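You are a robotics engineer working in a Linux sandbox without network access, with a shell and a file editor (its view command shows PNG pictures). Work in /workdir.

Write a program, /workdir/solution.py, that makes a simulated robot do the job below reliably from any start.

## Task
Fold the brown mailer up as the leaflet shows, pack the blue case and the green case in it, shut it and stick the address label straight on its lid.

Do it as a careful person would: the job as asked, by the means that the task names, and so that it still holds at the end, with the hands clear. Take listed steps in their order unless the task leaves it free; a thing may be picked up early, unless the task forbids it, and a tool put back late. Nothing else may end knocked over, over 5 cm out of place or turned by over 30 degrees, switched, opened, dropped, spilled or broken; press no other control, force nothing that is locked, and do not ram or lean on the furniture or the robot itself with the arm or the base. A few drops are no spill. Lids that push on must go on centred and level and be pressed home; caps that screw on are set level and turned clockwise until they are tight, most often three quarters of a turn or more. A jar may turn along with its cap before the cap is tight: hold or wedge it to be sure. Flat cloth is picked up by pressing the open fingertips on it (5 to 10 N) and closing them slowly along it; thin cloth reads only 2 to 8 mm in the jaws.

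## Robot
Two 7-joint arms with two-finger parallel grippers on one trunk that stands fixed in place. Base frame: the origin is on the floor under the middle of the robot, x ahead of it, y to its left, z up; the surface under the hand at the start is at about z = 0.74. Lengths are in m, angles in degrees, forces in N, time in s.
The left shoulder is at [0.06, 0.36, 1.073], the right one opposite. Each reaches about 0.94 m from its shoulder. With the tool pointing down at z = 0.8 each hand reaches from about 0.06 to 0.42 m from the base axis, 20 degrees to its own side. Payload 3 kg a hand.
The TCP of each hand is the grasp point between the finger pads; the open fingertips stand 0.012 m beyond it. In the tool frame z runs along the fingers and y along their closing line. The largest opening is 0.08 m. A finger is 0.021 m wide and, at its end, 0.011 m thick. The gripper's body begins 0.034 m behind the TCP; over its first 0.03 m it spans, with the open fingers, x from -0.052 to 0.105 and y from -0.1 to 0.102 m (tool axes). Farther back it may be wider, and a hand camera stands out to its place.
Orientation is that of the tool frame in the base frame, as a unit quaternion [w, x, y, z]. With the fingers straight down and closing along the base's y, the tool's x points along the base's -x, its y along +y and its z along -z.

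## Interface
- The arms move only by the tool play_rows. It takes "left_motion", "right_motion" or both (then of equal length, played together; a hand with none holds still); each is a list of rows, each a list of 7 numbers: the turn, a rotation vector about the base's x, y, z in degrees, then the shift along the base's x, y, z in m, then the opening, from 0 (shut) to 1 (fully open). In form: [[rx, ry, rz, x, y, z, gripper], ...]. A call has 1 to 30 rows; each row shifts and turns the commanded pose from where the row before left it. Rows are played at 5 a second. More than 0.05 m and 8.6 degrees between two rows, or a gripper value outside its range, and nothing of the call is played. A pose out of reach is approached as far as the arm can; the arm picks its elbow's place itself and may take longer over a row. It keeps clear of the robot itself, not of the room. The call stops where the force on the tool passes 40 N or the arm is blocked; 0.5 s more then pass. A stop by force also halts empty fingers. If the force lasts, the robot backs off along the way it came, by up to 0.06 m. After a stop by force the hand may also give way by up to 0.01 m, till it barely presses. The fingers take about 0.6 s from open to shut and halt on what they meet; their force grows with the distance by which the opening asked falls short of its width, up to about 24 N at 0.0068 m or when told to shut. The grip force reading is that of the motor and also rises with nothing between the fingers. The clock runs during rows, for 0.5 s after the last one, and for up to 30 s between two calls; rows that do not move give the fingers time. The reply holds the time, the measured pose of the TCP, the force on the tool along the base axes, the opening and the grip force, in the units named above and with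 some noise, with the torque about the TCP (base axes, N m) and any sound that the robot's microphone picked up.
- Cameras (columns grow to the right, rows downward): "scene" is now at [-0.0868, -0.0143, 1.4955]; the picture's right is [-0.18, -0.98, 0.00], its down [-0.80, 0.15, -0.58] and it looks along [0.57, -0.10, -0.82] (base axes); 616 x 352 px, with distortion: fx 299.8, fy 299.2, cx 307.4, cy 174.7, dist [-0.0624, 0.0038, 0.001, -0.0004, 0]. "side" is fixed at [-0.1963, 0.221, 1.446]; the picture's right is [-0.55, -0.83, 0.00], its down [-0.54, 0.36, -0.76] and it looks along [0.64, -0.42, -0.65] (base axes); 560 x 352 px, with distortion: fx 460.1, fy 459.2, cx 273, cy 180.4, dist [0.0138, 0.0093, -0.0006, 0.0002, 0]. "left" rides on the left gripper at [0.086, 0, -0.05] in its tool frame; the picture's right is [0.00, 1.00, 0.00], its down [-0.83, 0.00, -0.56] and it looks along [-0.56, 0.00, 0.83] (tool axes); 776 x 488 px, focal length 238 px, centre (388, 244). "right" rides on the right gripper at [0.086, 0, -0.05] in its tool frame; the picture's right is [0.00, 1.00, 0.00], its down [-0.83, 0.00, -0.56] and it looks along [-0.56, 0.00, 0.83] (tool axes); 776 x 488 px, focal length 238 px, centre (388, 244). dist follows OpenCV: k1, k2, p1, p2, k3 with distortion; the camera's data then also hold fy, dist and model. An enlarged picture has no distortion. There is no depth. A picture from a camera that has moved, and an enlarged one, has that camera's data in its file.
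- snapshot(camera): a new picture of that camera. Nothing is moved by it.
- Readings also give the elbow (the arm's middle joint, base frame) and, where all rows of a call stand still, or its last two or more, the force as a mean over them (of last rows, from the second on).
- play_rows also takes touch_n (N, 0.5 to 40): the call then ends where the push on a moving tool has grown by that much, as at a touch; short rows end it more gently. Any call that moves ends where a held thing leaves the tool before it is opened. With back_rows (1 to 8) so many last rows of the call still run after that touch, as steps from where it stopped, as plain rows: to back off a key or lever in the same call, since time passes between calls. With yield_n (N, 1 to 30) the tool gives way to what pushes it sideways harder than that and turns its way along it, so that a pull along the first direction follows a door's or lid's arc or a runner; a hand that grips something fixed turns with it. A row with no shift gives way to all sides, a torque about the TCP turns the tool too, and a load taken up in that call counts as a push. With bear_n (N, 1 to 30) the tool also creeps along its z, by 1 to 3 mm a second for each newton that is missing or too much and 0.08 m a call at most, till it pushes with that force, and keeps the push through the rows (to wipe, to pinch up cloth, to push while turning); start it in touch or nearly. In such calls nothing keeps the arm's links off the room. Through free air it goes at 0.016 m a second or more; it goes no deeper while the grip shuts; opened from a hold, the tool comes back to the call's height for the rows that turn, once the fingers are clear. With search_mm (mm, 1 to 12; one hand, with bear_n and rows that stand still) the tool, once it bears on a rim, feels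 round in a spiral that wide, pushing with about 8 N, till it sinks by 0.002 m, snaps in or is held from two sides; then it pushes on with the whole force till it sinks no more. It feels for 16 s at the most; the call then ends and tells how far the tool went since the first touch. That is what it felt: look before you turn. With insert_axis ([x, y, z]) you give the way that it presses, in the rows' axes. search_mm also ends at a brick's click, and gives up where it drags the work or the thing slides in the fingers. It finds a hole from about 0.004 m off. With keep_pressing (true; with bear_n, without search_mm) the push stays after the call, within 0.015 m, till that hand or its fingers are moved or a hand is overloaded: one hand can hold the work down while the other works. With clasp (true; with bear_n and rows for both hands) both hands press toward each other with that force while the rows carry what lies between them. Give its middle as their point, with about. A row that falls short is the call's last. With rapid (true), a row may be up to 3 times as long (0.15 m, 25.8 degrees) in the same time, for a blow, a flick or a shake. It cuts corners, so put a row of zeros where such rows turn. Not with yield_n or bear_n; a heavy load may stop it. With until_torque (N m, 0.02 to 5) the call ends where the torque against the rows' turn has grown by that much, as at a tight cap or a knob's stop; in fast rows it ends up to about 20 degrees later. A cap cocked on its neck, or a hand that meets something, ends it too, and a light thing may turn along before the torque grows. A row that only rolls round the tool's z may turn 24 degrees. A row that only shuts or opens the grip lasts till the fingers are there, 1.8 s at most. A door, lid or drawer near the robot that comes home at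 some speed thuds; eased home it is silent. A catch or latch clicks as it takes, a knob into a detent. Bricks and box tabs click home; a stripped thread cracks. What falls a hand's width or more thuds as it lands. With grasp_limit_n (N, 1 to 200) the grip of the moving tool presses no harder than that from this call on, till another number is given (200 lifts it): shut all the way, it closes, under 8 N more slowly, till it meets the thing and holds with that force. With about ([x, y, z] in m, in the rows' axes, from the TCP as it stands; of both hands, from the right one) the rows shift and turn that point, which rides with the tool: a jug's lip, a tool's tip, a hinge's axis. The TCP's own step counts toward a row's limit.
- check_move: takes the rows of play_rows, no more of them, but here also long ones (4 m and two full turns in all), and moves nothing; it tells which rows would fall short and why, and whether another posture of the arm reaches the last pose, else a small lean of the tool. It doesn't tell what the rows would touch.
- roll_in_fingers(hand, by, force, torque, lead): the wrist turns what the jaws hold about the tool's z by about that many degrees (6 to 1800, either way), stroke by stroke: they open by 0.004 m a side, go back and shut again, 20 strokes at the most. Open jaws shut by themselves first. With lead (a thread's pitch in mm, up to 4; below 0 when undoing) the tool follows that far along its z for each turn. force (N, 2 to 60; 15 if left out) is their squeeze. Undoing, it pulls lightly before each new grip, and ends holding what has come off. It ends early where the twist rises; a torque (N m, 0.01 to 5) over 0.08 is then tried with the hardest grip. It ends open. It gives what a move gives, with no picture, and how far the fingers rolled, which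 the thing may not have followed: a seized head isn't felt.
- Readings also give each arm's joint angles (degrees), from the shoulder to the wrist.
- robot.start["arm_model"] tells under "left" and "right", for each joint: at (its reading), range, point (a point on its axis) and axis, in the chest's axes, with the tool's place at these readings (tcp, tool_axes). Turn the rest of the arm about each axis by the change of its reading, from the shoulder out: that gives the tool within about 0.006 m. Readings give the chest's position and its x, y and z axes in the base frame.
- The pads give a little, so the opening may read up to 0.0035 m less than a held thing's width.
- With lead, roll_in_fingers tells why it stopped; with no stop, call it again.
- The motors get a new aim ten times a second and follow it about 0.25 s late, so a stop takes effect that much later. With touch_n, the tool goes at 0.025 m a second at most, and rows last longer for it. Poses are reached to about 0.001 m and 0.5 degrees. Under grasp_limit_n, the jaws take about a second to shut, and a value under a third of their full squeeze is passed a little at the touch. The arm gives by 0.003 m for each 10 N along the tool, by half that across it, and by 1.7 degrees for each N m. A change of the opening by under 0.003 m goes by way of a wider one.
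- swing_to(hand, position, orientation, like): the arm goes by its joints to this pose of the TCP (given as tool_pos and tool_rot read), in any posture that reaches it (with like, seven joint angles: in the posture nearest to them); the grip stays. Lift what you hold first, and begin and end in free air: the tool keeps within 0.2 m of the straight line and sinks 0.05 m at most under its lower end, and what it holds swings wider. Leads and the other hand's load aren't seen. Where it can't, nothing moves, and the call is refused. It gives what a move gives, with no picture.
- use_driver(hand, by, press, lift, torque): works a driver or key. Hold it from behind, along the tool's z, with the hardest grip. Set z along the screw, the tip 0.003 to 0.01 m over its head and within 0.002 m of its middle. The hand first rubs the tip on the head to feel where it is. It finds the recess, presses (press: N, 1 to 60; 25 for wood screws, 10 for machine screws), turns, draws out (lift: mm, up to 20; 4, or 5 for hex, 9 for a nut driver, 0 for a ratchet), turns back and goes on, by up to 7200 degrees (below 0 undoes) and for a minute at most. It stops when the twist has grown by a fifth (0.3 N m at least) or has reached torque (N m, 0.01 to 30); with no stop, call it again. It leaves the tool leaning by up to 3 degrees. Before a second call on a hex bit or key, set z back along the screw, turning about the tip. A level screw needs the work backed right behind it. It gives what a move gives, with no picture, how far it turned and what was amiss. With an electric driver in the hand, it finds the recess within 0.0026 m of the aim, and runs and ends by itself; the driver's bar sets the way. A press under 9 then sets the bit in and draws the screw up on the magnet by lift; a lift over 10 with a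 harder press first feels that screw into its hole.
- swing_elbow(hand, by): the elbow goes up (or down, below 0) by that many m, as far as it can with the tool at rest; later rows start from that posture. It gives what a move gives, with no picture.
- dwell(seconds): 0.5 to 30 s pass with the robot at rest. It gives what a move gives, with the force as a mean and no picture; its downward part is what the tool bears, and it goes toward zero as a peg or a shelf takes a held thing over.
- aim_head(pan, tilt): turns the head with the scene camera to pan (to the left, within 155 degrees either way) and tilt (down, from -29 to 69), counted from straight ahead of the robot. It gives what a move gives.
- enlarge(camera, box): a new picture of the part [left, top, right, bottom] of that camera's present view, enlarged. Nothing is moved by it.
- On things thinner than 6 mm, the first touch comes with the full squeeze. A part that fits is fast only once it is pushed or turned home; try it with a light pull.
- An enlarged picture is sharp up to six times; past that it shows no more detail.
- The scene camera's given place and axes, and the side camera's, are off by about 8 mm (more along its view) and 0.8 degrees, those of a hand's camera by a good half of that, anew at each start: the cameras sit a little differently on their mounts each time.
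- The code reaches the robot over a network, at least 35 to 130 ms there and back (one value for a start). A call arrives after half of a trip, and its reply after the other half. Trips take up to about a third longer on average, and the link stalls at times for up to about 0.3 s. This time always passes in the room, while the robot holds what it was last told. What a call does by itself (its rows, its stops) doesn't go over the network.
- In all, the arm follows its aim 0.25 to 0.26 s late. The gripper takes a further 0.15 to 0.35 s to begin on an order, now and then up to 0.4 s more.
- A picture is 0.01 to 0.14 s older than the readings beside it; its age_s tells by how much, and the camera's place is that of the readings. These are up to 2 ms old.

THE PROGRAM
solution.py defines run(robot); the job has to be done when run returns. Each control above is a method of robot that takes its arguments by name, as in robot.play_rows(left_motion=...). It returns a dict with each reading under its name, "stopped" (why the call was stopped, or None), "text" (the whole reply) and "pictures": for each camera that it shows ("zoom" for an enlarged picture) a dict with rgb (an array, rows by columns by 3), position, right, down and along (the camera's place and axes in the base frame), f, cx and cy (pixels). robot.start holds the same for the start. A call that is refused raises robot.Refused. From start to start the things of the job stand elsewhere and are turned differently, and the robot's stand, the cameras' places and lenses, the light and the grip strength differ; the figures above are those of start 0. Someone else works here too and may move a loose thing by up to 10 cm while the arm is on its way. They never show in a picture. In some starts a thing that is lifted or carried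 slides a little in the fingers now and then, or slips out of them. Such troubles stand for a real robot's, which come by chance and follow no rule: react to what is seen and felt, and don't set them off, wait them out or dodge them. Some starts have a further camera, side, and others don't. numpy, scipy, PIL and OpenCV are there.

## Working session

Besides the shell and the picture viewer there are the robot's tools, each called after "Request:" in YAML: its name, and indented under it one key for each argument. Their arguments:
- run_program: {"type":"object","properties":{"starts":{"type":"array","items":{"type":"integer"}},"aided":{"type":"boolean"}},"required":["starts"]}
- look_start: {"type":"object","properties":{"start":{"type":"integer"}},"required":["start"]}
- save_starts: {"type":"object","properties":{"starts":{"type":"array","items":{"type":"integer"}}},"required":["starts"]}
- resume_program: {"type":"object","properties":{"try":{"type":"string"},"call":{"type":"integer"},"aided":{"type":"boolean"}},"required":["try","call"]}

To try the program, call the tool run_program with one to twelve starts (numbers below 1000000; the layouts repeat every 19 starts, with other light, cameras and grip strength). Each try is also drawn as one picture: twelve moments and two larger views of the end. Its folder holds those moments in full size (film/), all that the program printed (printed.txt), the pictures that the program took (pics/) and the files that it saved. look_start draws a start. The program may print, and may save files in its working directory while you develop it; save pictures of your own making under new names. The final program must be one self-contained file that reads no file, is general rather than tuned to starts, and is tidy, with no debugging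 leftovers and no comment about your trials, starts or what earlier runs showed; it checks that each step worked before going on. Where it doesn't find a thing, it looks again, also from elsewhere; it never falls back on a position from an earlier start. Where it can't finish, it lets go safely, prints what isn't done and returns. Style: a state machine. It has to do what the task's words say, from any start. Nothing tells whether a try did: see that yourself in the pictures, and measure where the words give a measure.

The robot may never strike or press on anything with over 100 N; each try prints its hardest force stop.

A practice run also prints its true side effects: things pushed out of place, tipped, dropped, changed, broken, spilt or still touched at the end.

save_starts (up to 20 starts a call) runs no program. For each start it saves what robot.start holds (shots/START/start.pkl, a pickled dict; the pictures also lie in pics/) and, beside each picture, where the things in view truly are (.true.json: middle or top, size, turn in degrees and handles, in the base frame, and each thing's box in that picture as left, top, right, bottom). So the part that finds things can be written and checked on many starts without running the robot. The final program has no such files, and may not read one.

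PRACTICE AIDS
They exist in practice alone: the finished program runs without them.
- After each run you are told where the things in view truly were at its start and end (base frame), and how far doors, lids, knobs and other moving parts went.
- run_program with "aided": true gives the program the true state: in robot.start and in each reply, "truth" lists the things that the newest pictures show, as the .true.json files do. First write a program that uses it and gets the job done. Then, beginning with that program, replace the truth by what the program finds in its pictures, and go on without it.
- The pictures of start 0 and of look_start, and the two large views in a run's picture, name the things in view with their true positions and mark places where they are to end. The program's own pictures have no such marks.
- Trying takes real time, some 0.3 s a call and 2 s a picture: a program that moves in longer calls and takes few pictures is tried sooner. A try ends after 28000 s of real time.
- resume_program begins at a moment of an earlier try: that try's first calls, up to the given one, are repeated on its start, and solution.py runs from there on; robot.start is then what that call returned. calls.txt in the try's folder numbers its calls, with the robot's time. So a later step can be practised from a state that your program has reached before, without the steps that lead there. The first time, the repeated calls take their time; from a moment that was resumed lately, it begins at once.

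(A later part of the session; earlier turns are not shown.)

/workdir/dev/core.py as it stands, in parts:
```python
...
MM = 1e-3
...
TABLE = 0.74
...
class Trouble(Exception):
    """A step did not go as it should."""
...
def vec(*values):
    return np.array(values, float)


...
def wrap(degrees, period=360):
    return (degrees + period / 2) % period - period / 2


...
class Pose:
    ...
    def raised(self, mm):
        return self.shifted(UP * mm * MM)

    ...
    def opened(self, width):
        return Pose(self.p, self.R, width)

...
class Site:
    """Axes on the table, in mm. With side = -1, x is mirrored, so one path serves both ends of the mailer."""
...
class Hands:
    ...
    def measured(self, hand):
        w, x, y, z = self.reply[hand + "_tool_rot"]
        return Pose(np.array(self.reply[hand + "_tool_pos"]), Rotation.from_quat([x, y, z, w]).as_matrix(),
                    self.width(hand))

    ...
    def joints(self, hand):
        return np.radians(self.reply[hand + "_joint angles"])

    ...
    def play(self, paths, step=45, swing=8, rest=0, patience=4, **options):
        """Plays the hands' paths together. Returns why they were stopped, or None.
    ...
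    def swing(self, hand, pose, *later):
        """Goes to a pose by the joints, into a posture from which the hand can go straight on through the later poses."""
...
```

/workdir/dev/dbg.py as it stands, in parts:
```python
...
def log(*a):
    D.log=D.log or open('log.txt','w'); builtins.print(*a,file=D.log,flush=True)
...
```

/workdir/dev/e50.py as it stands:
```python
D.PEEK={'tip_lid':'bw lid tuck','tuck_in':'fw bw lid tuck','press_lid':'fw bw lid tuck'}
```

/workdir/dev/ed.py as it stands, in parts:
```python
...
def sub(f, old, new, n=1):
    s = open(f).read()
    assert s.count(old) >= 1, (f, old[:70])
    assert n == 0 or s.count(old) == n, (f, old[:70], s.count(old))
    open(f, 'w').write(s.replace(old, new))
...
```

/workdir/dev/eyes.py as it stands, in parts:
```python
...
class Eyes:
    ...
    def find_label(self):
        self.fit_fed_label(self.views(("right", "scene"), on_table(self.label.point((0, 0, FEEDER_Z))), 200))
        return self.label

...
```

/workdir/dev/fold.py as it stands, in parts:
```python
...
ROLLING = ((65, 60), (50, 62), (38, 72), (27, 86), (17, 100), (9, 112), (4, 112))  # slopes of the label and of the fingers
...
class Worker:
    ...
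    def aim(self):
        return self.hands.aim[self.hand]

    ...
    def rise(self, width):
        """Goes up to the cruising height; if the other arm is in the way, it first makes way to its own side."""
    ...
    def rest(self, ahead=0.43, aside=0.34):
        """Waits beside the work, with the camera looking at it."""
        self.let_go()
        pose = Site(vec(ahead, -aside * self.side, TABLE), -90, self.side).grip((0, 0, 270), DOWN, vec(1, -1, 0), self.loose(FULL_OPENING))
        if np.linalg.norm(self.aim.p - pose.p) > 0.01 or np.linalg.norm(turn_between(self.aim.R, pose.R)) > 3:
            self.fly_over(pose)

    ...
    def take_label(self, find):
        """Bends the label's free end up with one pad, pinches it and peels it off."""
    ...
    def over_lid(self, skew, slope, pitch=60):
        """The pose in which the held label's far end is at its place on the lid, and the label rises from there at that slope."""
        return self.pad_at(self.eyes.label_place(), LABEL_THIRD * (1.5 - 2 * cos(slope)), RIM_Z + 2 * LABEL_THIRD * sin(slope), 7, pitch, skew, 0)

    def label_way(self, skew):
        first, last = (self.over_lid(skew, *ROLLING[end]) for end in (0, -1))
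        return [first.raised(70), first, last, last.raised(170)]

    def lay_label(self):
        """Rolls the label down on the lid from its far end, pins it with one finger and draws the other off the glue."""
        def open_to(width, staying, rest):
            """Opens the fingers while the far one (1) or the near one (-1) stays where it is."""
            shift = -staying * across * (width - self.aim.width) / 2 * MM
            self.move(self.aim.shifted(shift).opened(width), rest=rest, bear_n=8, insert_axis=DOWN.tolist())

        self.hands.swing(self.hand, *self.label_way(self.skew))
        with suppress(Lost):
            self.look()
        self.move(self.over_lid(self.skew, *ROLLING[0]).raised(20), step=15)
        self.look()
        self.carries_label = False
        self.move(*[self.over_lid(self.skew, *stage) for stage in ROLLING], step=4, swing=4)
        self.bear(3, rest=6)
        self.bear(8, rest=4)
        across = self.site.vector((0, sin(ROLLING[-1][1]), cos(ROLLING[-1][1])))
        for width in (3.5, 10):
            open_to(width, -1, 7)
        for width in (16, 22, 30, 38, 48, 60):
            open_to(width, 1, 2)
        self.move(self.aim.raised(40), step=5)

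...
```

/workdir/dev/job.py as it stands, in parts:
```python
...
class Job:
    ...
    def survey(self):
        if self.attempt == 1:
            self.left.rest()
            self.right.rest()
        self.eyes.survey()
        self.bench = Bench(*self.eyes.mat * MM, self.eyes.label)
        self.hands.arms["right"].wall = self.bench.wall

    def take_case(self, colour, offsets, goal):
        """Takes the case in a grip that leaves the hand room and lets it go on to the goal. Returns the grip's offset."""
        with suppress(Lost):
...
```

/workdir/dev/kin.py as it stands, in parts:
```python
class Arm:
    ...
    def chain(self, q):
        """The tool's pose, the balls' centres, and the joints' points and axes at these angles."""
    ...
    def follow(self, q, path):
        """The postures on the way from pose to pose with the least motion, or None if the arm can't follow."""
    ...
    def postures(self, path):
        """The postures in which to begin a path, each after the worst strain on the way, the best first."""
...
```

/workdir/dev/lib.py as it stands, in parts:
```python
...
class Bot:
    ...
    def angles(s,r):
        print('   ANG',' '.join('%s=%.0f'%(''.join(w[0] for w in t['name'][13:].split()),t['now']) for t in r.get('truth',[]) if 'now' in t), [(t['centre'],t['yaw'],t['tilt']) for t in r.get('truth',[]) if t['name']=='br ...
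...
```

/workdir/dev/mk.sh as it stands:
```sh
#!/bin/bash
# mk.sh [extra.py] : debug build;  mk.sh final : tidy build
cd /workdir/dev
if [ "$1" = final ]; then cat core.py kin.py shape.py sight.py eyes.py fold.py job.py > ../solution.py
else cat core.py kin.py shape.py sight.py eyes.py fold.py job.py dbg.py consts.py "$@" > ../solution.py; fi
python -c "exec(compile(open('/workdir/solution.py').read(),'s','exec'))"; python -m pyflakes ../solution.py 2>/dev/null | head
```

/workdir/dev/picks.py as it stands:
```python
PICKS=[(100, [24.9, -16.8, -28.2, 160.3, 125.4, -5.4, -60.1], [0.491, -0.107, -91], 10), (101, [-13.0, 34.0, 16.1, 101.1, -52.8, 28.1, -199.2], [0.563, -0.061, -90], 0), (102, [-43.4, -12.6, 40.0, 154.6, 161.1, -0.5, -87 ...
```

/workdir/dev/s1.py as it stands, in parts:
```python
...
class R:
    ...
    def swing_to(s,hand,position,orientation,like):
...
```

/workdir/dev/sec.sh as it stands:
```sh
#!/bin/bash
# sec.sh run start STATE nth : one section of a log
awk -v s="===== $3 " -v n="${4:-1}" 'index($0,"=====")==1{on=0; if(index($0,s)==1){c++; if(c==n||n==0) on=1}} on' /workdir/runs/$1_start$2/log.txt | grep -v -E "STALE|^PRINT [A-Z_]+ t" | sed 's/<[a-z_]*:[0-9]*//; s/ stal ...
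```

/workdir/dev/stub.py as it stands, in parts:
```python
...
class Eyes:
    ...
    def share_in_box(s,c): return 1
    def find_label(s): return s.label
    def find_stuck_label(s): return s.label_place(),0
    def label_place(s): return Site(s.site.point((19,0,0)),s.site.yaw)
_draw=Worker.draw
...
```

Request:
run_program:
  starts: [110]
  aided: true

```text
start 110: the program crashed; ended at 30 s after 13 calls; force stops 0; side effects: none; picture: runs/075_start110/film.png
truly, at the start (base frame, m): brown mailer middle [0.49, -0.317, 0.742], turned 85.0 degrees; case middle [0.452, 0.128, 0.748], turned 87.0 degrees; brown mailer inside top [0.486, -0.316, 0.743], turned 85.0 degrees; case middle [0.404, -0.038, 0.748], turned 136.0 degrees; address label middle [0.603, -0.527, 0.815], turned -79.0 degrees; brown mailer right inner wall middle [0.504, -0.141, 0.742], turned to -0.0 degrees (shut 90.0, open 0.0); brown mailer right wall top middle [0.502, -0.172, 0.742], turned to -0.0 degrees (shut 90.0, open 0.0); brown mailer right outer wall middle [0.499, -0.205, 0.742], turned to -0.0 degrees (shut 90.0, open 0.0); brown mailer right front ear middle [0.57, -0.224, 0.742], turned to -0.0 degrees (shut 90.0, open 0.0); brown mailer left back ear middle [0.409, -0.41, 0.742], turned to 0.0 degrees (shut 90.0, open 0.0); brown mailer left inner wall middle [0.475, -0.492, 0.742], turned to -0.0 degrees (shut 90.0, open 0.0); brown mailer left wall top middle [0.478, -0.461, 0.742], turned to -0.0 degrees (shut 90.0, open 0.0); brown mailer left lid wing middle [0.335, -0.397, 0.742], turned to -0.0 degrees (shut 90.0, open 0.0); brown mailer right back ear middle [0.425, -0.211, 0.742], turned to -0.0 degrees (shut 90.0, open 0.0); brown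 mailer left outer wall middle [0.48, -0.429, 0.742], turned to -0.0 degrees (shut 90.0, open 0.0); brown mailer back wall middle [0.415, -0.311, 0.742], turned to -0.1 degrees (shut 90.0, open 0.0)
truly, at the end (base frame, m): brown mailer middle [0.49, -0.317, 0.742], turned 85.0 degrees; case middle [0.452, 0.128, 0.748], turned 87.0 degrees; brown mailer inside top [0.486, -0.316, 0.743], turned 85.0 degrees; case middle [0.404, -0.038, 0.748], turned 136.0 degrees; address label middle [0.603, -0.527, 0.815], turned -79.0 degrees; brown mailer right outer wall middle [0.499, -0.205, 0.742], turned to -0.0 degrees (shut 90.0, open 0.0); brown mailer right wall top middle [0.502, -0.172, 0.742], turned to -0.0 degrees (shut 90.0, open 0.0); brown mailer right back ear middle [0.425, -0.211, 0.742], turned to -0.0 degrees (shut 90.0, open 0.0); brown mailer right inner wall middle [0.504, -0.141, 0.742], turned to -0.0 degrees (shut 90.0, open 0.0); brown mailer right front ear middle [0.57, -0.224, 0.742], turned to -0.0 degrees (shut 90.0, open 0.0); brown mailer back wall middle [0.415, -0.311, 0.742], turned to -0.1 degrees (shut 90.0, open 0.0); brown mailer right lid wing middle [0.351, -0.212, 0.742], turned to -0.0 degrees (shut 90.0, open 0.0); brown mailer front wall middle [0.564, -0.323, 0.742], turned to -0.0 degrees (shut 90.0, open 0.0); brown mailer lid middle [0.343, -0.305, 0.742], turned to -0.1 degrees (shut 90.0, open 0.0); brown mailer left back ear middle [0.409, -0.41, 0.742], turned to 0.0 degrees (shut 90.0, open 0.0); brown mailer left outer wall middle [0.48, -0.429, 0.742], turned to -0.0 degrees (shut 90.0, open 0.0)
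truly, parts that move: brown mailer right inner wall turns from 90 (shut) to 0 (open) degrees: -0 at the start, -0 to -0 on the way, -0 at the end; brown mailer right wall top turns from 90 (shut) to 0 (open) degrees: -0 at the start, -0 to -0 on the way, -0 at the end; brown mailer right outer wall turns from 90 (shut) to 0 (open) degrees: -0 at the start, -0 to -0 on the way, -0 at the end; brown mailer right front ear turns from 90 (shut) to 0 (open) degrees: -0 at the start, -0 to -0 on the way, -0 at the end; brown mailer left back ear turns from 90 (shut) to 0 (open) degrees: 0 at the start, 0 to 0 on the way, 0 at the end; brown mailer left inner wall turns from 90 (shut) to 0 (open) degrees: -0 at the start, -0 to -0 on the way, -0 at the end; brown mailer left wall top turns from 90 (shut) to 0 (open) degrees: -0 at the start, -0 to -0 on the way, -0 at the end; brown mailer left lid wing turns from 90 (shut) to 0 (open) degrees: -0 at the start, -0 to -0 on the way, -0 at the end
Traceback (most recent call last):
  File "solution.py", line 2137, in run
    first=tweak(job)
  File "solution.py", line 2149, in tweak
    R.rest()
    ~~~~~~^^
  File "solution.py", line 1087, in rest
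    self.fly_over(pose)
    ~~~~~~~~~~~~~^^^^^^
  File "solution.py", line 1063, in fly_over
    self.rise(pose.width)
    ~~~~~~~~~^^^^^^^^^^^^
  File "solution.py", line 1059, in rise
    self.move(*up())
    ~~~~~~~~~^^^^^^^
  File "solution.py", line 1031, in move
    self.hands.move(self.hand, *path, **options)
    ~~~~~~~~~~~~~~~^^^^^^^^^^^^^^^^^^^^^^^^^^^^^
  File "solution.py", line 213, in move
    self.move_both({hand: path}, **options)
    ~~~~~~~~~~~~~~^^^^^^^^^^^^^^^^^^^^^^^^^
  File "solution.py", line 210, in move_both
    raise Trouble(f"the {' and '.join(paths)} hand was stopped: {stopped}")
<run_path>.Trouble: the right hand was stopped: out of reach
```

```bash
cd /workdir; cut -c1-420 runs/075_start110/log.txt | head -30
```

```text
   survey 0 #3 m0.86/0.50/0.93 cpu12.3 @489 -317 85.6  mat [ 316. -618.]
4 t13 rise:1057<fly_over:1063 R p[-194 100 346.3] F[1 0 0] w80.1
5 t15 swing_into:253<<genexpr>:219 R p[-27 58 281.6] F[0 1 0] w80.1 q[ -7 -28  10 154   6  54 -46]
6 t18 tweak:2153 L p[-29 56 320.2] F[-1  0  1] w79.8 q[39 19  3 94 -1 67 43] R p[235 -56 280.5] F[0 1 0] w80.1 q[ 52 -40 -48 153 -33  62 -16] right joints allow a turn about the tool's z of: [200.0, -220.0] the right forearm leant on something, up to 58 N hardest press of base, trunk or arm so far: 34 N stops so far: 1 stopped in row 1 (right hand): the arm was blocked (forearm on something outside); the commanded po
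7 t22 tweak:2153 R p[19 1 186.2] F[  2 -13  -2] w0.0 hardest press of base, trunk or arm so far: 34 N
8 t25 tweak:2153 R p[19 4 127.0] F[-1  0  0] w0.0 hardest press of base, trunk or arm so far: 34 N
9 t26 tweak:2153 R p[19 -9 117.0] F[1 0 0] w0.0 right hand out of reach, approached as far as the arm can: row 7 (row 7: the arm would meet the other arm; short by 0.002 m and 4.0 degrees) hardest press of base, trunk or arm so far: 34 N
10 t27 tweak:2153 R p[19 -9 117.0] F[0 0 0] w0.0 right hand out of reach, approached as far as the arm can: row 1 (row 1: the arm would meet the other arm; short by 0.022 m and 7.0 degrees) hardest press of base, trunk or arm so far: 34 N
RES 100 [0.491, -0.107, -91] sk10
     B [ 52 -40 -48 153 -33  62 -16] stopped in row 1 (right hand): the arm w wall-5
     A [-56 -34  98 151  21   9 121] None wall213
     F [-70 -39 116 147  42   6 106] None wall213
     L [-71 -37 114 144  42  19 102] out of reach wall213
     U [-71 -37 114 144  42  19 102] out of reach wall213
11 t28 rise:1057<fly_over:1063 R p[19 -9 117.0] F[ 1  0 -1] w0.0 right hand out of reach, approached as far as the arm can: row 1 (row 1: the arm would meet the other arm; short by 0.045 m and 0.0 degrees) hardest press of base, trunk or arm so far: 34 N
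12 t29 rise:1058<fly_over:1063 R p[99 -8 117.3] F[-1  0  0] w80.0 hardest press of base, trunk or arm so far: 34 N
13 t30 rise:1059<fly_over:1063 R p[100 -7 215.2] F[ 1  0 -5] w80.0 right hand out of reach, approached as far as the arm can: row 3 (row 3: the arm would meet the other arm; short by 0.033 m and 0.0 degrees) hardest press of base, trunk or arm so far: 34 N
```

```bash
cd /workdir; cut -c1-200 runs/072_start110/log.txt | head -14; echo; cut -c1-200 runs/073_start110/log.txt | head -30; ls runs/072_start110; for k in 100 102 104 105 110; do echo == $k; dev/sec.sh 070 $k LABEL 1 150 | grep -v -E "find_label|take_label" | head -8; dev/sec.sh 070 $k LABEL 1 150 | grep -c REFUSED; done
```

```text
1 t1 rise:1057<fly_over:1063 L p[548 -77 321.7] F[0 0 1] w79.8
2 t4 swing_into:253<<genexpr>:219 L p[431 341 281.7] F[ 1 -1  0] w79.8 q[ -8 -29  11 154   6  54 -47]
3 t5 rise:1057<fly_over:1063 R p[374 -502 346.3] F[0 0 0] w80.1
4 t7 swing_into:253<<genexpr>:219 R p[429 -340 282.2] F[0 0 0] w80.1 q[ -7 -28  10 154   6  54 -47]
5 t8 tweak:2147 R p[429 -340 281.8] F[1 0 0] w0.2
6 t10 go:2148<home:2150 R p[234 -58 281.8] F[0 0 0] w0.2 q[ -7 -28  10 154   6  54 -47]
7 t14 go:2148<tweak:2160 R p[336 -84 181.9] F[0 0 0] w0.2 q[ 28 -17 -32 159 129  -6 -65]
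8 t18 go:2148<tweak:2161 R p[16 4 186.7] F[0 0 0] w0.2 q[124  45 -81 146  50  20  99]
9 t23 go:2148<home:2150 R p[235 -57 282.4] F[ 0  0 -1] w0.2 q[ -6 -28   9 154   5  54 -46]
10 t27 go:2148<tweak:2160 R p[336 -83 183.0] F[ 0 -1  0] w0.2 q[ 27 -17 -31 160 128  -6 -64]
11 t31 go:2148<tweak:2161 R p[17 5 287.3] F[0 0 1] w0.2 q[ 136   51 -101  144   44   35   98]
12 t38 go:2148<home:2150 R p[235 -56 282.7] F[0 0 0] w0.2 q[ -5 -28   8 154   4  54 -45]
13 t42 go:2148<tweak:2160 R p[335 -82 183.0] F[ 0 -1 -1] w0.2 q[ 25 -17 -29 160 126  -6 -61]
14 t46 go:2148<tweak:2161 R p[18 -4 251.6] F[0 0 0] w0.2 q[ 98  30 -77 115  26  84  96]

   survey 0 #3 m0.86/0.48/0.93 cpu19.3 @489 -317 85.6  mat [ 316. -618.]
   find_label 1 #5 m0.95 cpu2.5 () [ 603.3 -524.6] -78.8 err [0.3 2.4] 0.2 z75 tilt0
6 t32 rise:1057<take_label:1584 R p[-194 100 346.3] F[1 0 0] w59.9
7 t35 swing_into:253<<genexpr>:219 R p[-206 -105 153.5] F[ 0  0 -1] w59.9 q[-27  13  13 137  71  11  -5]
   find_label 2 #9 m0.95 cpu2.6 () [ 602.3 -526.8] -78.8 err [-0.7  0.2] 0.2 z75 tilt0
10 t38 take_label:1586<tweak:2146 R p[-209 -102 119.7] F[0 0 1] w59.9
   find_label 3 #12 m0.93 cpu2.6 () [ 602.2 -526.2] -78.8 err [-0.8  0.8] 0.2 z75 tilt0
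13 t43 take_label:1588<tweak:2146 R p[-203 -118 82.6] F[-1  1  0] w59.9
14 t45 take_label:1590<tweak:2146 R p[-203 -118 82.6] F[0 0 0] w44.1
15 t46 take_label:1590<tweak:2146 R p[-205 -113 86.8] F[-1  0  0] w30.1
16 t47 take_label:1590<tweak:2146 R p[-206 -111 89.1] F[0 1 0] w15.9
17 t48 take_label:1590<tweak:2146 R p[-207 -109 90.1] F[0 0 0] w0.3
18 t52 take_label:1592<tweak:2146 R p[-203 -120 150.1] F[-1  0  0] w0.3
19 t53 take_label:1593<tweak:2146 R p[-163 -117 180.8] F[0 0 0] w0.3
20 t54 rise:1057<fly_over:1063 R p[-162 -115 251.1] F[0 0 1] w0.3
21 t57 swing_into:253<<genexpr>:219 R p[-27 56 282.0] F[-1  1 -1] w0.3 q[ -7 -28  10 154   6  54 -46]
22 swing_to ['go:2148', 'to_pick:2155'] REFUSED it found no way there; nothing moved
calls.txt
film
film.png
log.txt
pics
printed.txt
solution.py
== 100
===== LABEL call 712
713 t966 let_go:1114 L p[-111 -28 84.3] F[ 0  0 -1] w52.5 stops so far: 2, the hardest at 40 N
714 t968 rise:1038 L p[-115 -29 248.2] F[0 0 0] w79.7 stops so far: 2, the hardest at 40 N
715 t972 swing:237 L p[-445 -70 281.5] F[0 1 1] w79.7 q[ -7 -28  10 154   6  54 -47] stops so far: 2, the hardest at 40 N
718 t982 rise:1038 R p[15 -21 246.4] F[0 0 0] w60.3 stops so far: 2, the hardest at 40 N
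719 t986 swing:237 R p[378 -94 152.1] F[0 0 0] w60.3 q[ 22 -13 -36 161 124   2 -68] stops so far: 2, the hardest at 40 N
731 t1001 lay_label:1587 R p[339 -79 181.1] F[-1  1  0] w0.3 stops so far: 2, the hardest at 40 N
732 swing_to ['swing:237', 'lay_label:1588'] REFUSED it found no way there; nothing moved
4
== 102
===== LABEL call 764
765 t1031 let_go:1114 L p[-113 -20 83.3] F[-1  0  0] w51.7
766 t1032 rise:1038 L p[-116 -22 247.0] F[0 0 0] w79.6
767 t1036 swing:237 L p[-444 -34 281.5] F[ 0 -1  0] w79.6 q[ -7 -28  10 154   6  54 -47]
770 t1044 rise:1038 R p[19 -22 252.1] F[0 0 0] w59.6
771 t1048 swing:237 R p[371 -87 154.3] F[0 0 0] w59.6 q[ 18 -10 -29 159 124   3 -63]
783 t1065 lay_label:1587 R p[333 -71 180.9] F[ 0  1 -1] w0.4
784 swing_to ['swing:237', 'lay_label:1588'] REFUSED it found no way there; nothing moved
4
== 104
===== LABEL call 793
794 t1072 let_go:1114 L p[-112 -24 84.1] F[ 0 -1  0] w51.5 stops so far: 2, the hardest at 40 N
795 t1074 rise:1038 L p[-112 -25 244.9] F[0 1 0] w79.5 stops so far: 2, the hardest at 40 N
796 t1078 swing:237 L p[-488 -38 282.3] F[0 1 0] w79.5 q[ -8 -28  11 154   6  54 -47] stops so far: 2, the hardest at 40 N
799 t1089 rise:1038 R p[14 -25 250.9] F[0 0 0] w60.0 stops so far: 2, the hardest at 40 N
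800 t1093 swing:237 R p[274 37 153.4] F[0 0 0] w60.0 q[ -19    3   10  148  -81   19 -174] stops so far: 2, the hardest at 40 N
812 t1109 lay_label:1587 R p[247 51 181.4] F[ 0  0 -1] w0.2 stops so far: 2, the hardest at 40 N
813 swing_to ['swing:237', 'lay_label:1588'] REFUSED it found no way there; nothing moved
30
== 105
===== LABEL call 713
714 t954 let_go:1114 L p[-113 2 85.0] F[0 0 0] w52.1
715 t956 rise:1038 L p[-114 -0 247.6] F[0 0 0] w79.9
716 t959 swing:237 L p[-386 -81 282.3] F[0 0 0] w79.9 q[ -8 -28  11 154   7  54 -47]
719 t969 rise:1038 R p[14 -23 246.5] F[0 0 0] w59.7
720 t973 swing:237 R p[297 105 153.6] F[ 2  1 -1] w59.7 q[   2   14   -4  134  -70   13 -176]
732 t988 lay_label:1587 R p[271 119 182.9] F[1 0 1] w0.1
733 swing_to ['swing:237', 'lay_label:1588'] REFUSED it found no way there; nothing moved
2
== 110
===== LABEL call 686
687 t932 let_go:1114 L p[-112 -24 83.3] F[0 0 0] w51.7
688 t934 rise:1038 L p[-112 -25 247.8] F[1 0 0] w80.4
689 t937 swing:237 L p[-497 -36 281.1] F[-1 -1  0] w80.4 q[ -8 -28  11 154   6  54 -47]
692 t947 rise:1038 R p[16 -22 249.1] F[ 1  0 -1] w59.6
693 t950 swing:237 R p[372 69 154.4] F[-1  0 -1] w59.6 q[ -8  15   0 134  94   0 -20]
705 t969 lay_label:1587 R p[334 89 182.1] F[1 0 0] w0.5
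706 swing_to ['swing:237', 'lay_label:1588'] REFUSED it found no way there; nothing moved
16
```

```bash
cd /workdir/dev; cat > e52.py <<'EOF'
def tweak(job):
    job.attempt=1; job.survey(); E=job.eyes; R=job.right; H=job.hands; A=H.arms['right']; R.take_label(E.find_label); R.rest(); A.wall=-.58
    restp,restq=R.aim.opened(0),H.joints('right')
    def go(p,q): return H.swing_to('right',p,q)
    def flip(q): return np.r_[wrap(q[0]+np.pi,2*np.pi),-q[1],wrap(q[2]+np.pi,2*np.pi),q[3:]]
    def home():
        if np.linalg.norm(H.measured('right').p-restp.p)<.01: return
        if not go(restp,restq): log('home refused'); R.rise(0); H.swing('right',restp)
    def to_pick(p,q):
        if np.linalg.norm(H.measured('right').p-p.p)<.01: return True
        home()
        if go(p,q): return True
        w=A.follow(q,[p.raised(100)])
        if w is not None and go(p.raised(100),w[-1]): H.play({'right':[p.opened(0)]}); return True
    for k,q,site,skew in [c for c in PICKS if c[0] in(104,110,52,102,100,106,101,111,105,108)]:
        q=np.radians(q); p=A.chain(q)[0]; E.site=Site(vec(*site[:2],TABLE),site[2]); E.angles['back wall']=90
        first,last=(R.over_lid(skew,*ROLLING[i]) for i in(0,-1)); way=R.label_way(skew); q0=A.postures(way)[0][1]; t='%d'%k
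        goals=dict(A=first.raised(70),C=first.raised(170),B=last.raised(170))
        for n,g in goals.items():
            w=A.follow(q0,[g])
            if w is None: t+=' %s-'%n; continue
            for f,qq in (('',w[-1]),("'",flip(w[-1]))):
                if not to_pick(p,q): t+=' nopick'; break
                t+=' %s%s%d'%(n,f,go(g,qq))
        for n in 'AB':
            qq=A.follow(q0,[goals[n]])[-1]
            for f,qq in (('',qq),("'",flip(qq))):
                home(); t+=' D%s%s%d'%(n,f,go(goals[n],qq))
        log('RES',t)
    return False
EOF
./mk.sh picks.py e52.py
```

```text
(no output)
```

Request:
run_program:
  starts: [110]
  aided: true

```text
start 110: the program crashed; ended at 723 s after 221 calls; force stops 0; side effects: none; picture: runs/076_start110/film.png
truly, at the start (base frame, m): brown mailer middle [0.49, -0.317, 0.742], turned 85.0 degrees; case middle [0.452, 0.128, 0.748], turned 87.0 degrees; brown mailer inside top [0.486, -0.316, 0.743], turned 85.0 degrees; case middle [0.404, -0.038, 0.748], turned 136.0 degrees; address label middle [0.603, -0.527, 0.815], turned -79.0 degrees; brown mailer right inner wall middle [0.504, -0.141, 0.742], turned to -0.0 degrees (shut 90.0, open 0.0); brown mailer right wall top middle [0.502, -0.172, 0.742], turned to -0.0 degrees (shut 90.0, open 0.0); brown mailer right outer wall middle [0.499, -0.205, 0.742], turned to -0.0 degrees (shut 90.0, open 0.0); brown mailer right front ear middle [0.57, -0.224, 0.742], turned to -0.0 degrees (shut 90.0, open 0.0); brown mailer left back ear middle [0.409, -0.41, 0.742], turned to 0.0 degrees (shut 90.0, open 0.0); brown mailer left inner wall middle [0.475, -0.492, 0.742], turned to -0.0 degrees (shut 90.0, open 0.0); brown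 mailer left wall top middle [0.478, -0.461, 0.742], turned to -0.0 degrees (shut 90.0, open 0.0); brown mailer left lid wing middle [0.335, -0.397, 0.742], turned to -0.0 degrees (shut 90.0, open 0.0); brown mailer right back ear middle [0.425, -0.211, 0.742], turned to -0.0 degrees (shut 90.0, open 0.0); brown mailer left outer wall middle [0.48, -0.429, 0.742], turned to -0.0 degrees (shut 90.0, open 0.0); brown mailer back wall middle [0.415, -0.311, 0.742], turned to -0.1 degrees (shut 90.0, open 0.0)
truly, at the end (base frame, m): brown mailer middle [0.49, -0.317, 0.742], turned 85.0 degrees; case middle [0.452, 0.128, 0.748], turned 87.0 degrees; brown mailer inside top [0.486, -0.316, 0.743], turned 85.0 degrees; case middle [0.404, -0.038, 0.748], turned 136.0 degrees; address label middle [0.46, -0.245, 0.776], turned 2.0 degrees; brown mailer right outer wall middle [0.499, -0.205, 0.742], turned to -0.0 degrees (shut 90.0, open 0.0); brown mailer right back ear middle [0.425, -0.211, 0.742], turned to -0.0 degrees (shut 90.0, open 0.0); brown mailer right wall top middle [0.502, -0.172, 0.742], turned to -0.0 degrees (shut 90.0, open 0.0); guide pin middle [0.44, 0.265, 0.792], turned -90.0 degrees; guide pin middle [0.39, 0.265, 0.792], turned -90.0 degrees; brown mailer back wall middle [0.415, -0.311, 0.742], turned to 0.0 degrees (shut 90.0, open 0.0); brown mailer right inner wall middle [0.504, -0.141, 0.742], turned to -0.0 degrees (shut 90.0, open 0.0); brown mailer right front ear middle [0.57, -0.224, 0.742], turned to -0.0 degrees (shut 90.0, open 0.0); brown mailer right lid wing middle [0.351, -0.212, 0.742], turned to -0.0 degrees (shut 90.0, open 0.0); brown mailer front wall middle [0.564, -0.323, 0.742], turned to 0.0 degrees (shut 90.0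, open 0.0); brown mailer lid middle [0.343, -0.305, 0.742], turned to -0.1 degrees (shut 90.0, open 0.0)
truly, parts that move: brown mailer right inner wall turns from 90 (shut) to 0 (open) degrees: -0 at the start, -0 to -0 on the way, -0 at the end; brown mailer right wall top turns from 90 (shut) to 0 (open) degrees: -0 at the start, -0 to -0 on the way, -0 at the end; brown mailer right outer wall turns from 90 (shut) to 0 (open) degrees: -0 at the start, -0 to -0 on the way, -0 at the end; brown mailer right front ear turns from 90 (shut) to 0 (open) degrees: -0 at the start, -0 to -0 on the way, -0 at the end; brown mailer left back ear turns from 90 (shut) to 0 (open) degrees: 0 at the start, 0 to 0 on the way, 0 at the end; brown mailer left inner wall turns from 90 (shut) to 0 (open) degrees: -0 at the start, -0 to -0 on the way, -0 at the end; brown mailer left wall top turns from 90 (shut) to 0 (open) degrees: -0 at the start, -0 to -0 on the way, -0 at the end; brown mailer left lid wing turns from 90 (shut) to 0 (open) degrees: -0 at the start, -0 to -0 on the way, -0 at the end
Traceback (most recent call last):
  File "solution.py", line 2137, in run
    first=tweak(job)
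  File "solution.py", line 2172, in tweak
    home(); t+=' D%s%s%d'%(n,f,go(goals[n],qq))
    ~~~~^^
  File "solution.py", line 2152, in home
    if not go(restp,restq): log('home refused'); R.rise(0); H.swing('right',restp)
           ~~^^^^^^^^^^^^^
  File "solution.py", line 2148, in go
    def go(p,q): return H.swing_to('right',p,q)
                        ~~~~~~~~~~^^^^^^^^^^^^^
  File "solution.py", line 268, in swing_to
    raise Trouble(f"the {hand} hand was stopped: {self.reply['stopped']}")
<run_path>.Trouble: the right hand was stopped: stopped (right hand): the held thing left the tool; the commanded pose is now the measured one
```

```bash
cd /workdir; grep -h -E "RES|refused|CRASH" runs/076_start110/log.txt | cut -c1-200; tail -42 runs/076_start110/log.txt | grep -v "^ *File\|^    " | cut -c1-170 | head -40
```

```text
RES 100 nopick nopick nopick DA1 DA'1 DB1 DB'1
RES 101 A1 A'0 C1 C'0 B1 B'0 DA1 DA'1 DB1 DB'1
home refused
RES 102 nopick nopick nopick DA1 DA'1 DB1 DB'1
RES 104 A0 A'1 C0 C'1 B0 B'1 DA1 DA'1 DB1 DB'1
RES 105 A0 A'0 C0 C'1 B1 B'1 DA1 DA'1 DB1 DB'1
home refused
home refused
RES 106 A0 A'0 C1 C'0 B1 B'0 DA1 DA'1 DB1 DB'1
RES 108 A1 A'1 C1 C'1 B1 B'0 DA1 DA'1 DB1 DB'1
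RES 110 A0 A'0 C0 C'0 B1 B'0 DA1 DA'1 DB0 DB'1
home refused
home refused
183 t627 go:2148<tweak:2172 R p[16 4 188.1] F[0 0 0] w0.3 q[-57 -36  98 152  51  10  87]
184 t631 go:2148<home:2152 R p[182 -69 282.6] F[0 0 0] w0.3 q[ -5 -28   8 154   5  54 -46]
185 swing_to ['go:2148', 'tweak:2172'] REFUSED it found no way there; nothing moved
186 t635 go:2148<tweak:2172 R p[17 -3 252.2] F[0 0 0] w0.3 q[-79 -32  96 120  25  83  87]
RES 110 A0 A'0 C0 C'0 B1 B'0 DA1 DA'1 DB0 DB'1
187 t639 go:2148<home:2152 R p[293 -89 281.6] F[ 0  0 -1] w0.3 q[ -7 -28  10 154   6  54 -46]
188 swing_to ['go:2148', 'to_pick:2156'] REFUSED it found no way there; nothing moved
189 t642 go:2148<to_pick:2158 R p[324 -34 284.2] F[0 0 0] w0.3 q[ -8 -27  13 164  40  14  30]
190 t643 to_pick:2158<tweak:2167 R p[324 -34 183.8] F[0 0 0] w0.3
191 t648 go:2148<tweak:2168 R p[18 4 188.2] F[0 0 0] w0.3 q[122  49 -77 138  50  23  99]
192 t655 go:2148<home:2152 R p[296 -88 282.8] F[-1  0 -1] w0.3 q[ -5 -28   8 154   5  54 -46]
193 swing_to ['go:2148', 'to_pick:2156'] REFUSED it found no way there; nothing moved
194 t658 go:2148<to_pick:2158 R p[325 -34 282.2] F[0 0 0] w0.3 q[ -7 -27  11 164  40  14  30]
195 t659 to_pick:2158<tweak:2167 R p[324 -35 183.5] F[0 0 0] w0.3
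196 t665 go:2148<tweak:2168 R p[19 6 186.9] F[0 0 0] w0.3 q[-58 -48 103 138  49  23 100]
197 t669 go:2148<home:2152 R p[295 -89 282.0] F[ 0  0 -1] w0.3 q[ -6 -28   9 154   5  54 -46]
198 swing_to ['go:2148', 'to_pick:2156'] REFUSED it found no way there; nothing moved
199 t672 go:2148<to_pick:2158 R p[325 -34 283.1] F[ 1  1 -1] w0.3 q[ -9 -27  13 163  40  14  30]
200 t673 to_pick:2158<tweak:2167 R p[326 -34 184.0] F[-1 -1  0] w0.3
201 t678 go:2148<tweak:2168 R p[17 6 287.8] F[0 0 0] w0.3 q[133  50 -95 136  42  36 101]
202 swing_to ['go:2148', 'home:2152'] REFUSED it found no way there; nothing moved
home refused
203 t680 rise:1057<home:2152 R p[16 6 287.9] F[-1  1  0] w0.3
204 swing_to ['swing_into:253', '<genexpr>:219'] REFUSED it found no way there; nothing moved
205 t687 swing_into:253<<genexpr>:219 R p[366 -93 281.6] F[0 1 0] w0.3 q[-11 -27   3 154   2  54 -54]
206 t688 swing_into:255<<genexpr>:219 R p[295 -89 282.9] F[1 0 0] w0.3
207 swing_to ['go:2148', 'to_pick:2156'] REFUSED it found no way there; nothing moved
208 t690 go:2148<to_pick:2158 R p[325 -33 283.6] F[-2 -1  0] w0.3 q[ -8 -27  12 164  41  14  29]
209 t692 to_pick:2158<tweak:2167 R p[326 -34 182.4] F[1 0 0] w0.3
210 swing_to ['go:2148', 'tweak:2168'] REFUSED it found no way there; nothing moved
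211 swing_to ['go:2148', 'tweak:2168'] REFUSED it found no way there; nothing moved
212 swing_to ['go:2148', 'tweak:2168'] REFUSED it found no way there; nothing moved
213 swing_to ['go:2148', 'home:2152'] REFUSED it found no way there; nothing moved
home refused
214 t693 rise:1057<home:2152 R p[324 -34 251.9] F[0 0 0] w0.3 q[  1 -21   5 164  44   6  26]
215 t696 swing_into:253<<genexpr>:219 R p[296 -88 281.9] F[1 0 0] w0.3 q[ -7 -28  10 154   6  54 -47]
216 t702 go:2148<tweak:2172 R p[17 5 187.3] F[0 1 0] w0.3 q[122  48 -77 138  49  23 100]
217 t706 go:2148<home:2152 R p[296 -90 281.5] F[0 0 0] w0.3 q[ -4 -28   7 154   4  54 -45]
218 t711 go:2148<tweak:2172 R p[16 5 188.1] F[-1  0  0] w0.3 q[-58 -49 103 138  50  23  99]
219 t715 go:2148<home:2152 R p[295 -88 282.2] F[0 0 0] w0.3 q[ -5 -28   8 154   5  54 -46]
```

```bash
cd /workdir/dev; cat eyes.py
```

```text
CHAINS = [("front wall",), ("back wall", "lid", "tuck flap")] + [
    tuple(f"{hand} {part}" for part in parts) for hand in HANDS
    for parts in (("front ear",), ("back ear",), ("outer wall", "wall top", "inner wall"), ("lid wing",))]


def around(value, reach, step):
    return value + np.arange(-reach, reach + step / 2, step)


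def site_of(state):
    return Site(vec(*state[:2] * MM, TABLE), wrap(state[2]))


class Eyes:
    """Finds the things in the pictures and keeps track of the mailer's place and folds."""

    MAT = vec(408, 800)
    MAILER = mailer_model()
    CASE = slab(*CASE_SIZE[:2], 0, CASE_SIZE[2])
    FED_LABEL, STUCK_LABEL = (Sheet(50, 3 * LABEL_THIRD, z) for z in (FEEDER_Z, RIM_Z))

    def __init__(self, robot, hands):
        self.robot, self.hands = robot, hands
        self.cameras = Cameras()
        self.scene = None
        self.balance = {camera: np.ones(3, np.float32) for camera in Cameras.NAMES}
        self.mat = self.site = self.label = None
        self.cases = {}
        self.angles = dict.fromkeys(self.MAILER.names[1:], 0.0)
        self.bent = set()
        self.ranges = {}

    # ---- pictures

    def picture(self, camera, about, radius):
        """A hand camera's picture, or the scene camera's enlarged about a point."""
        if camera != "scene" or about is None:
            return self.robot.snapshot(camera=camera)["pictures"][camera]
        inward = self.scene.inward(about)
        half = self.scene.size / self.scene.size[0] * self.scene.f * radius / inward[2]
        middle = np.clip(self.scene.pixels(inward), 20, self.scene.size - 20)
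        box = np.r_[np.maximum(middle - half, 0), np.minimum(middle + half, self.scene.size)]
        return self.robot.enlarge(camera="scene", box=box.astype(int).tolist())["pictures"]["zoom"]

    def views(self, cameras, about=None, radius=320):
        views = [View(camera, self.picture(camera, about, radius), self.cameras.errors[self.cameras.columns(camera)], robot_solids(self.hands, camera))
                 for camera in cameras]
        for view in views:
            view.rgb *= self.balance[view.camera]
        return views

    def turn_head(self, left, down):
        """Turns the head by that much from where it looked at the start."""
        pan, tilt = self.robot.start["head pan, tilt"]
        self.robot.aim_head(pan=pan + left, tilt=min(68, tilt + down))
        self.scene, = self.views(["scene"])

    @staticmethod
    def look_for(views, colour):
        for view in views:
            red, green, blue = cv2.split(view.rgb + 4)
            if colour == "brown":
                view.look_for(red - 1.43 * blue, 0.09 * blue + 2)
                continue
            shade = np.minimum(blue - 1.5 * red, 3 * (blue - green)) if colour == "blue" else np.minimum(green - 1.57 * red, 3 * (green - blue))
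            outlines, _ = cv2.findContours((shade > 0).astype(np.uint8), cv2.RETR_EXTERNAL, cv2.CHAIN_APPROX_SIMPLE)
            printed = cv2.erode(cv2.drawContours(np.zeros(shade.shape, np.uint8), outlines, -1, 1, cv2.FILLED), None) > 0
            view.look_for(np.where(printed, np.maximum(shade, 8), shade), 0.09 * red + 2)

    # ---- the work place

    def find_mat(self, view):
        """The grey mat's front right corner, by the step to the bench's warmer colour."""
        xs, ys = np.arange(80, 1100, 4.0), np.arange(-750, 520, 4.0)
        table = block(xs, ys, [0]).reshape(len(xs), len(ys), 3)
        rgb = cv2.GaussianBlur(view.at(view.rgb, table), (0, 0), 0.6) + 4
        warmth = np.log(rgb[..., 0] / rgb[..., 2])
        deep, long = (self.MAT / 4).astype(int)
        rows, columns, step = len(xs) - deep, len(ys) - long, np.float32([[1, 0, 0, 0, -1]])
        front, back, right, left = (cv2.boxFilter(np.exp(-((cv2.filter2D(warmth, -1, kernel) - 0.17) / 0.1) ** 2), -1, size, anchor=(0, 0))
                                    for kernel, size in ((step.T, (long, 1)), (-step.T, (long, 1)), (step, (1, deep)), (-step, (1, deep))))
        score = front[:rows, :columns] + back[deep:, :columns] + right[:rows, :columns] + left[:rows, long:]
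        if score.max() < 1:
            raise Lost("the mat is not in sight")
        row, column = np.unravel_index(score.argmax(), score.shape)
        self.mat = vec(xs[row], ys[column])

    def over_mat(self, step, margin):
        return [np.arange(start + margin, start + size - margin, step) for start, size in zip(self.mat, self.MAT)]

    def take_balance(self, views):
        """Scales each camera's colours so that the mat is grey."""
        mat = block(*self.over_mat(10, 20), [0])
        for view in views:
            rgb = view.at(view.rgb, mat)[view.at(view.robot_depth, mat) > 9e3] + 1
            if len(rgb) < 100:
                raise Lost(f"the {view.camera} camera does not see the mat")
            ratios = rgb[:, 1:2] / rgb
            warmth = np.log(ratios[:, 2] / ratios[:, 0])
            gains = np.median(ratios[warmth < np.percentile(warmth, 25) + 0.1], axis=0)
            view.rgb *= gains
            self.balance[view.camera] *= gains

    def survey(self):
        """Finds the mat, the flat blank, the cases and the label."""
        views = self.views(Cameras.NAMES)
        self.scene = views[-1]
        self.find_mat(self.scene)
        self.take_balance(views)
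        self.look_for(views, "brown")
        self.site = site_of(search(views, *self.over_mat(16, 30), np.arange(0, 360, 8), self.MAILER.faces[:, 1:], self.MAILER.surround)[0])
        self.fit_mailer(views)
        self.find_mat(self.scene)
        for colour in CASES:
            self.fit_case(views, colour, self.over_mat(10, -100))
        self.fit_fed_label(views)

    # ---- the mailer

    def state(self, site, angles):
        return vec(*site.origin[:2] / MM, site.yaw, *angles.values())

    def foresee(self, goals, mishaps=()):
        """Tells to which angles creases are being bent, and where a mishap may leave them. Until `settle`, each look weighs all between."""
        for name, angle in [*goals.items(), *dict(mishaps).items()]:
            passed = (*self.ranges.get(name, ()), self.angles[name], angle)
            self.ranges[name] = min(passed), max(passed)
            self.bent.add(name)
        self.angles.update(goals)

    def foresee_move(self, about, shift, by):
        """Tells that the mailer was turned about that point and shifted."""
        origin = about + shift + turn(UP, by) @ (self.site.origin - about)
        self.site = Site(vec(*origin[:2], TABLE), wrap(self.site.yaw + by))

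    def settle(self):
        self.ranges = {}

    def likeliest_folds(self, views, site):
        """Tries the foreseen creases at all angles on their way, those of the same flap together."""
        def candidates(name):
            low, high = self.ranges[name]
            return [self.angles[name], *(angle for angle in np.linspace(low, high, 1 + int(np.ceil((high - low) / 15))) if abs(angle - self.angles[name]) > 7)]

        def support(trial):
            solids = self.MAILER.solids(self.state(site, {**angles, **trial}))
            changes = [abs(angle - self.angles[name]) for name, angle in trial.items()]
            return sum(view.support(solids) for view in views) - 2 * sum(changes) - 120 * any(changes)

        angles = dict(self.angles)
        for chain in CHAINS:
            names = [name for name in chain if name in self.ranges]
            if names:
                angles.update(max((dict(zip(names, choice)) for choice in product(*map(candidates, names))), key=support))
        return angles

    def fit_from(self, views, site):
        spread = vec(20, 20, 8, *[8 if name in self.ranges else 3 if name in self.bent else 0.4 for name in self.angles])
        for _ in range(3):
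            state = self.state(site, self.likeliest_folds(views, site))
            fit = self.cameras.fit(views, self.MAILER, state, spread)
            site = site_of(fit.state)
            if not self.ranges or abs(fit.state - state)[:3].max() < 1.5:
                break
        return fit

    def fit_mailer(self, views):
        """Follows the mailer from where it was last; if that doesn't fit the pictures, seeks it farther off."""
        fit = self.fit_from(views, self.site)
        if fit.matched < 0.7:
            x, y, yaw = self.state(self.site, {})
            surface = self.MAILER.surface(self.state(site_of(np.zeros(3)), self.angles))
            place, _ = search(views, around(x, 140, 10), around(y, 140, 10), around(yaw, 84, 6), surface)
            fit = max(fit, self.fit_from(views, site_of(place)), key=lambda fit: fit.matched)
        if fit.matched < 0.45:
            raise Lost("the mailer is not seen as it should be")
        if fit.matched > 0.88:
            self.cameras.learn(fit)
            self.cameras.correct(views)
        self.site = site_of(fit.state)
        self.angles = {name: angle if name in self.bent else 0.0 for name, angle in zip(self.angles, fit.state[3:])}

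    def check_mailer(self):
        views = self.views(Cameras.NAMES, on_table(self.site.point((0, 30, 50))))
        self.look_for(views, "brown")
        self.fit_mailer(views)
        return views

    def recover_mailer(self):
        """Looks for the mailer; if it isn't seen as expected, tries other angles for all creases that were ever bent."""
        try:
            self.check_mailer()
        except Lost:
            for change in (-45, 30):
                self.foresee({}, {name: self.angles[name] + change for name in self.bent})
            self.check_mailer()

    def slopes(self):
        return self.angles["back wall"], self.angles["back wall"] + self.angles["lid"]

    # ---- cases and label

    def fit_case(self, views, colour, region):
        self.look_for(views, colour)
        place, score = search(views, *region, np.arange(0, 180, 15), self.CASE.faces[::2, 1:], 1.15 * self.CASE.surround - UP * 10)
        fit = self.cameras.fit(views, self.CASE, place, vec(20, 20, 15), (16, 10, 6, 4, 3))
        if score * len(views) < 1 or fit.matched < 0.3:
            raise Lost(f"the {colour} case is not in sight")
        self.cases[colour] = site_of(fit.state)

    def find_case(self, colour):
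        """Seeks a case near where it was last, then all over the mat."""
        last = on_table(self.cases[colour].origin)
        try:
            self.fit_case(self.views(("left", "scene"), last), colour, [around(value, 120, 10) for value in last[:2]])
        except Lost:
            self.fit_case(self.views(Cameras.NAMES), colour, self.over_mat(10, -100))
        return self.cases[colour]

    def share_in_box(self, colour):
        """How much of a case's top shows that colour inside the box, in the camera that sees most of it."""
        views = self.check_mailer()
        self.look_for(views, colour)
        x, y, yaw = self.state(self.site, {})
        top = self.CASE.faces[:, 1:] * 0.85 + UP * (CARD + 2.4)
        return max(search([view], around(x, 16, 4), around(y, 16, 4), [yaw], top + UP * below)[1] for view in views for below in (0, CASE_SIZE[2]))

    def fit_label(self, views, model, region, around_it, unsure=0.1, least=0.0):
        """Finds the label as a patch that is brighter than the points around it, then its rim by a level just under its own brightness.

        Returns its site and by how much it lies too high. `unsure` is how far off its height may be, `least` the contrast that it must have.
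        """
        papers = []
        for view in views:
            line = 3 * view.f / np.linalg.norm(view.position - vec(region[0].mean(), region[1].mean(), FEEDER_Z))
            papers.append(cv2.morphologyEx(view.rgb[..., 2] + 4, cv2.MORPH_CLOSE, np.ones([2 * int(line) + 1] * 2)))
            view.evidence = np.where(view.robot_depth < 1e4, 0, np.log(papers[-1] / np.median(papers[-1])))
        place, contrast = search(views, *region, model.faces[:, 1:], around_it)
        place = np.r_[place, 0]
        for view, paper in zip(views, papers):
            level = np.percentile(view.at(paper, model.surface(place), 255), 70)
            view.look_for(paper - 0.86 * level, 0.05 * level)
        fit = self.cameras.fit(views, model, place, vec(12, 12, 10, unsure), (10, 7, 5, 3, 3))
        if contrast < least or fit.matched < 0.55:
            raise Lost("the label is not in sight")
        return site_of(fit.state), fit.state[3]

    def fit_fed_label(self, views):
        feeder = np.vstack([block((-40, -20, 0, 20, 40), (50, 65, 80), [FEEDER_Z]), self.FED_LABEL.surround])
        region = self.over_mat(6, -60)[0], self.mat[1] + np.arange(0, 330, 6), np.arange(-160, -15, 10)
        self.label, _ = self.fit_label(views, self.FED_LABEL, region, feeder)

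    def find_label(self):
        self.fit_fed_label(self.views(("right", "scene"), on_table(self.label.point((0, 0, FEEDER_Z))), 200))
        return self.label

    def label_place(self):
        return Site(self.site.point((LABEL_X, WALL * cos(self.angles["back wall"]), 0)), self.site.yaw)

    def find_stuck_label(self):
        views = self.check_mailer()
        x, y, yaw = self.state(self.label_place(), {})
        region = around(x, 24, 3), around(y, 40, 4), around(yaw, 20, 5)
        return self.fit_label(views, self.STUCK_LABEL, region, block((-36, 36), (-25, 0, 25), [RIM_Z]), unsure=10, least=0.28)
```

```bash
cd /workdir/dev; cat > /tmp/e.py <<'EOF'
from ed import *
sub('job.py','''        self.left.rest()
        if not self.label and not self.right.carries_label:
            self.right.take_label(self.eyes.find_label)
''','''        self.left.rest()
        if not self.label and not self.right.carries_label:
            self.right.take_label(self.eyes.find_label)
        self.right.rest()
        if self.eyes.label_still_fed():
            self.right.carries_label = False
            raise Trouble("the label is still on the feeder")
''')
sub('eyes.py','''    def label_place(self):
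''','''    def label_still_fed(self):
        before = self.label
        try:
            return np.linalg.norm(self.find_label().origin - before.origin) < 10 * MM
        except Lost:
            return False

    def label_place(self):
''')
sub('fold.py','''        self.hands.swing(self.hand, *self.label_way(self.skew))
''','''        self.rest()
        self.hands.swing(self.hand, *self.label_way(self.skew))
''')
sub('stub.py','''    def find_label(s): return s.label
''','''    def find_label(s): return s.label
    def label_still_fed(s): return False
''')
EOF
PYTHONPATH=. python /tmp/e.py; ./mk.sh e50.py; DYAW=-3 timeout 550 python stub.py "[9,15,1,4]" | sed 's/[A-Z_]* [lr] [a-z_]* leaflet[^;]*;//g'
```

```text
9 t874 looks 70 ok      ARRANGE r drag q4 169; FRONT_FL r rise q4 166;   BACK_WAL l hold pin/cam 20;  BACK_WAL r draw_back_wall q4 170; FRONT_WA l let_go pin/cam 20; FRONT_WA l rise pin/cam 25; RIGHT_BA r fold_ear feeder/l7 15;  RIGHT_BA r fold_ear feeder/l6 11;        LABEL r lay_label bigswing 145
15 t890 looks 72 ok      BACK_WAL r draw_back_wall q4 169; RIGHT_FR r rise q4 166;   TUCK l hold pin/l7 29; LABEL r lay_label bigswing 145
1 t858 looks 70 ok      TUCK l hold pin/l7 19; PEEL l let_go pin/l7 21; LABEL r lay_label bigswing 149
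4 t850 looks 68 ok        ARRANGE r drag q4 168; FRONT_FL r hold q4 167; PLACE r rise q4 167;  TUCK_FLA l raise_flap gap 4; TUCK_FLA l seat_pad gap 10;  BACK_WAL r let_go gap 7;  BACK_WAL l hold q4 167; BACK_WAL l hold pin/cam 25;     FRONT_WA l let_go pin/cam 25; FRONT_WA l rise pin/cam 30; FRONT_WA l rise q4 167; FRONT_WA l draw q4 167; RIGHT_BA r fold_ear feeder/l7 14;  RIGHT_BA r fold_ear feeder/l6 9;           PEEL r rise REACH 0; LABEL r lay_label bigswing 149
```

```bash
cd /workdir/dev; DYAW=-3 timeout 550 python stub.py "[4,0]" PEEL,LABEL | grep -E "^[0-9]|PEEL|LABEL" | cut -c1-220
```

```text
4
   PEEL left swing [ -7 -29  10 154   6  54 -47]
   PEEL right swing [   7   -1  -11  153 -104    8 -169]
     ! ('PEEL', 'r', 'rise', 'REACH') 0 ['rise:70', 'fly_over:76', 'rest:100'] q[  14  -11  -10  156  -68   14 -200] p[ 503 -297  992]
   PEEL right swing [ -7 -29  10 154   6  54 -47]
   LABEL right swing [131  63 -83 140  60  36 103]
     ! ('LABEL', 'r', 'lay_label', 'bigswing') -149 ['lay_label:624'] q[131  63 -83 140  60  36 103] p[ 430 -340 1022]
   LABEL right swing [ -7 -29  10 154   6  54 -47]
0
   PEEL left swing [ -7 -28  10 154   6  54 -47]
   PEEL right swing [ -24   -8   11  163 -126   29 -163]
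     ! ('PEEL', 'r', 'take_label', 'feeder/cam') 18 ['take_label:601'] q[ -24    9   11  157 -136   38 -153] p[ 444 -485  821]
   PEEL right swing [ -7 -28  10 154   6  54 -47]
   LABEL right swing [ -26   57   84  125  -85  112 -163]
   LABEL right swing [ -7 -28  10 154   6  54 -47]
```

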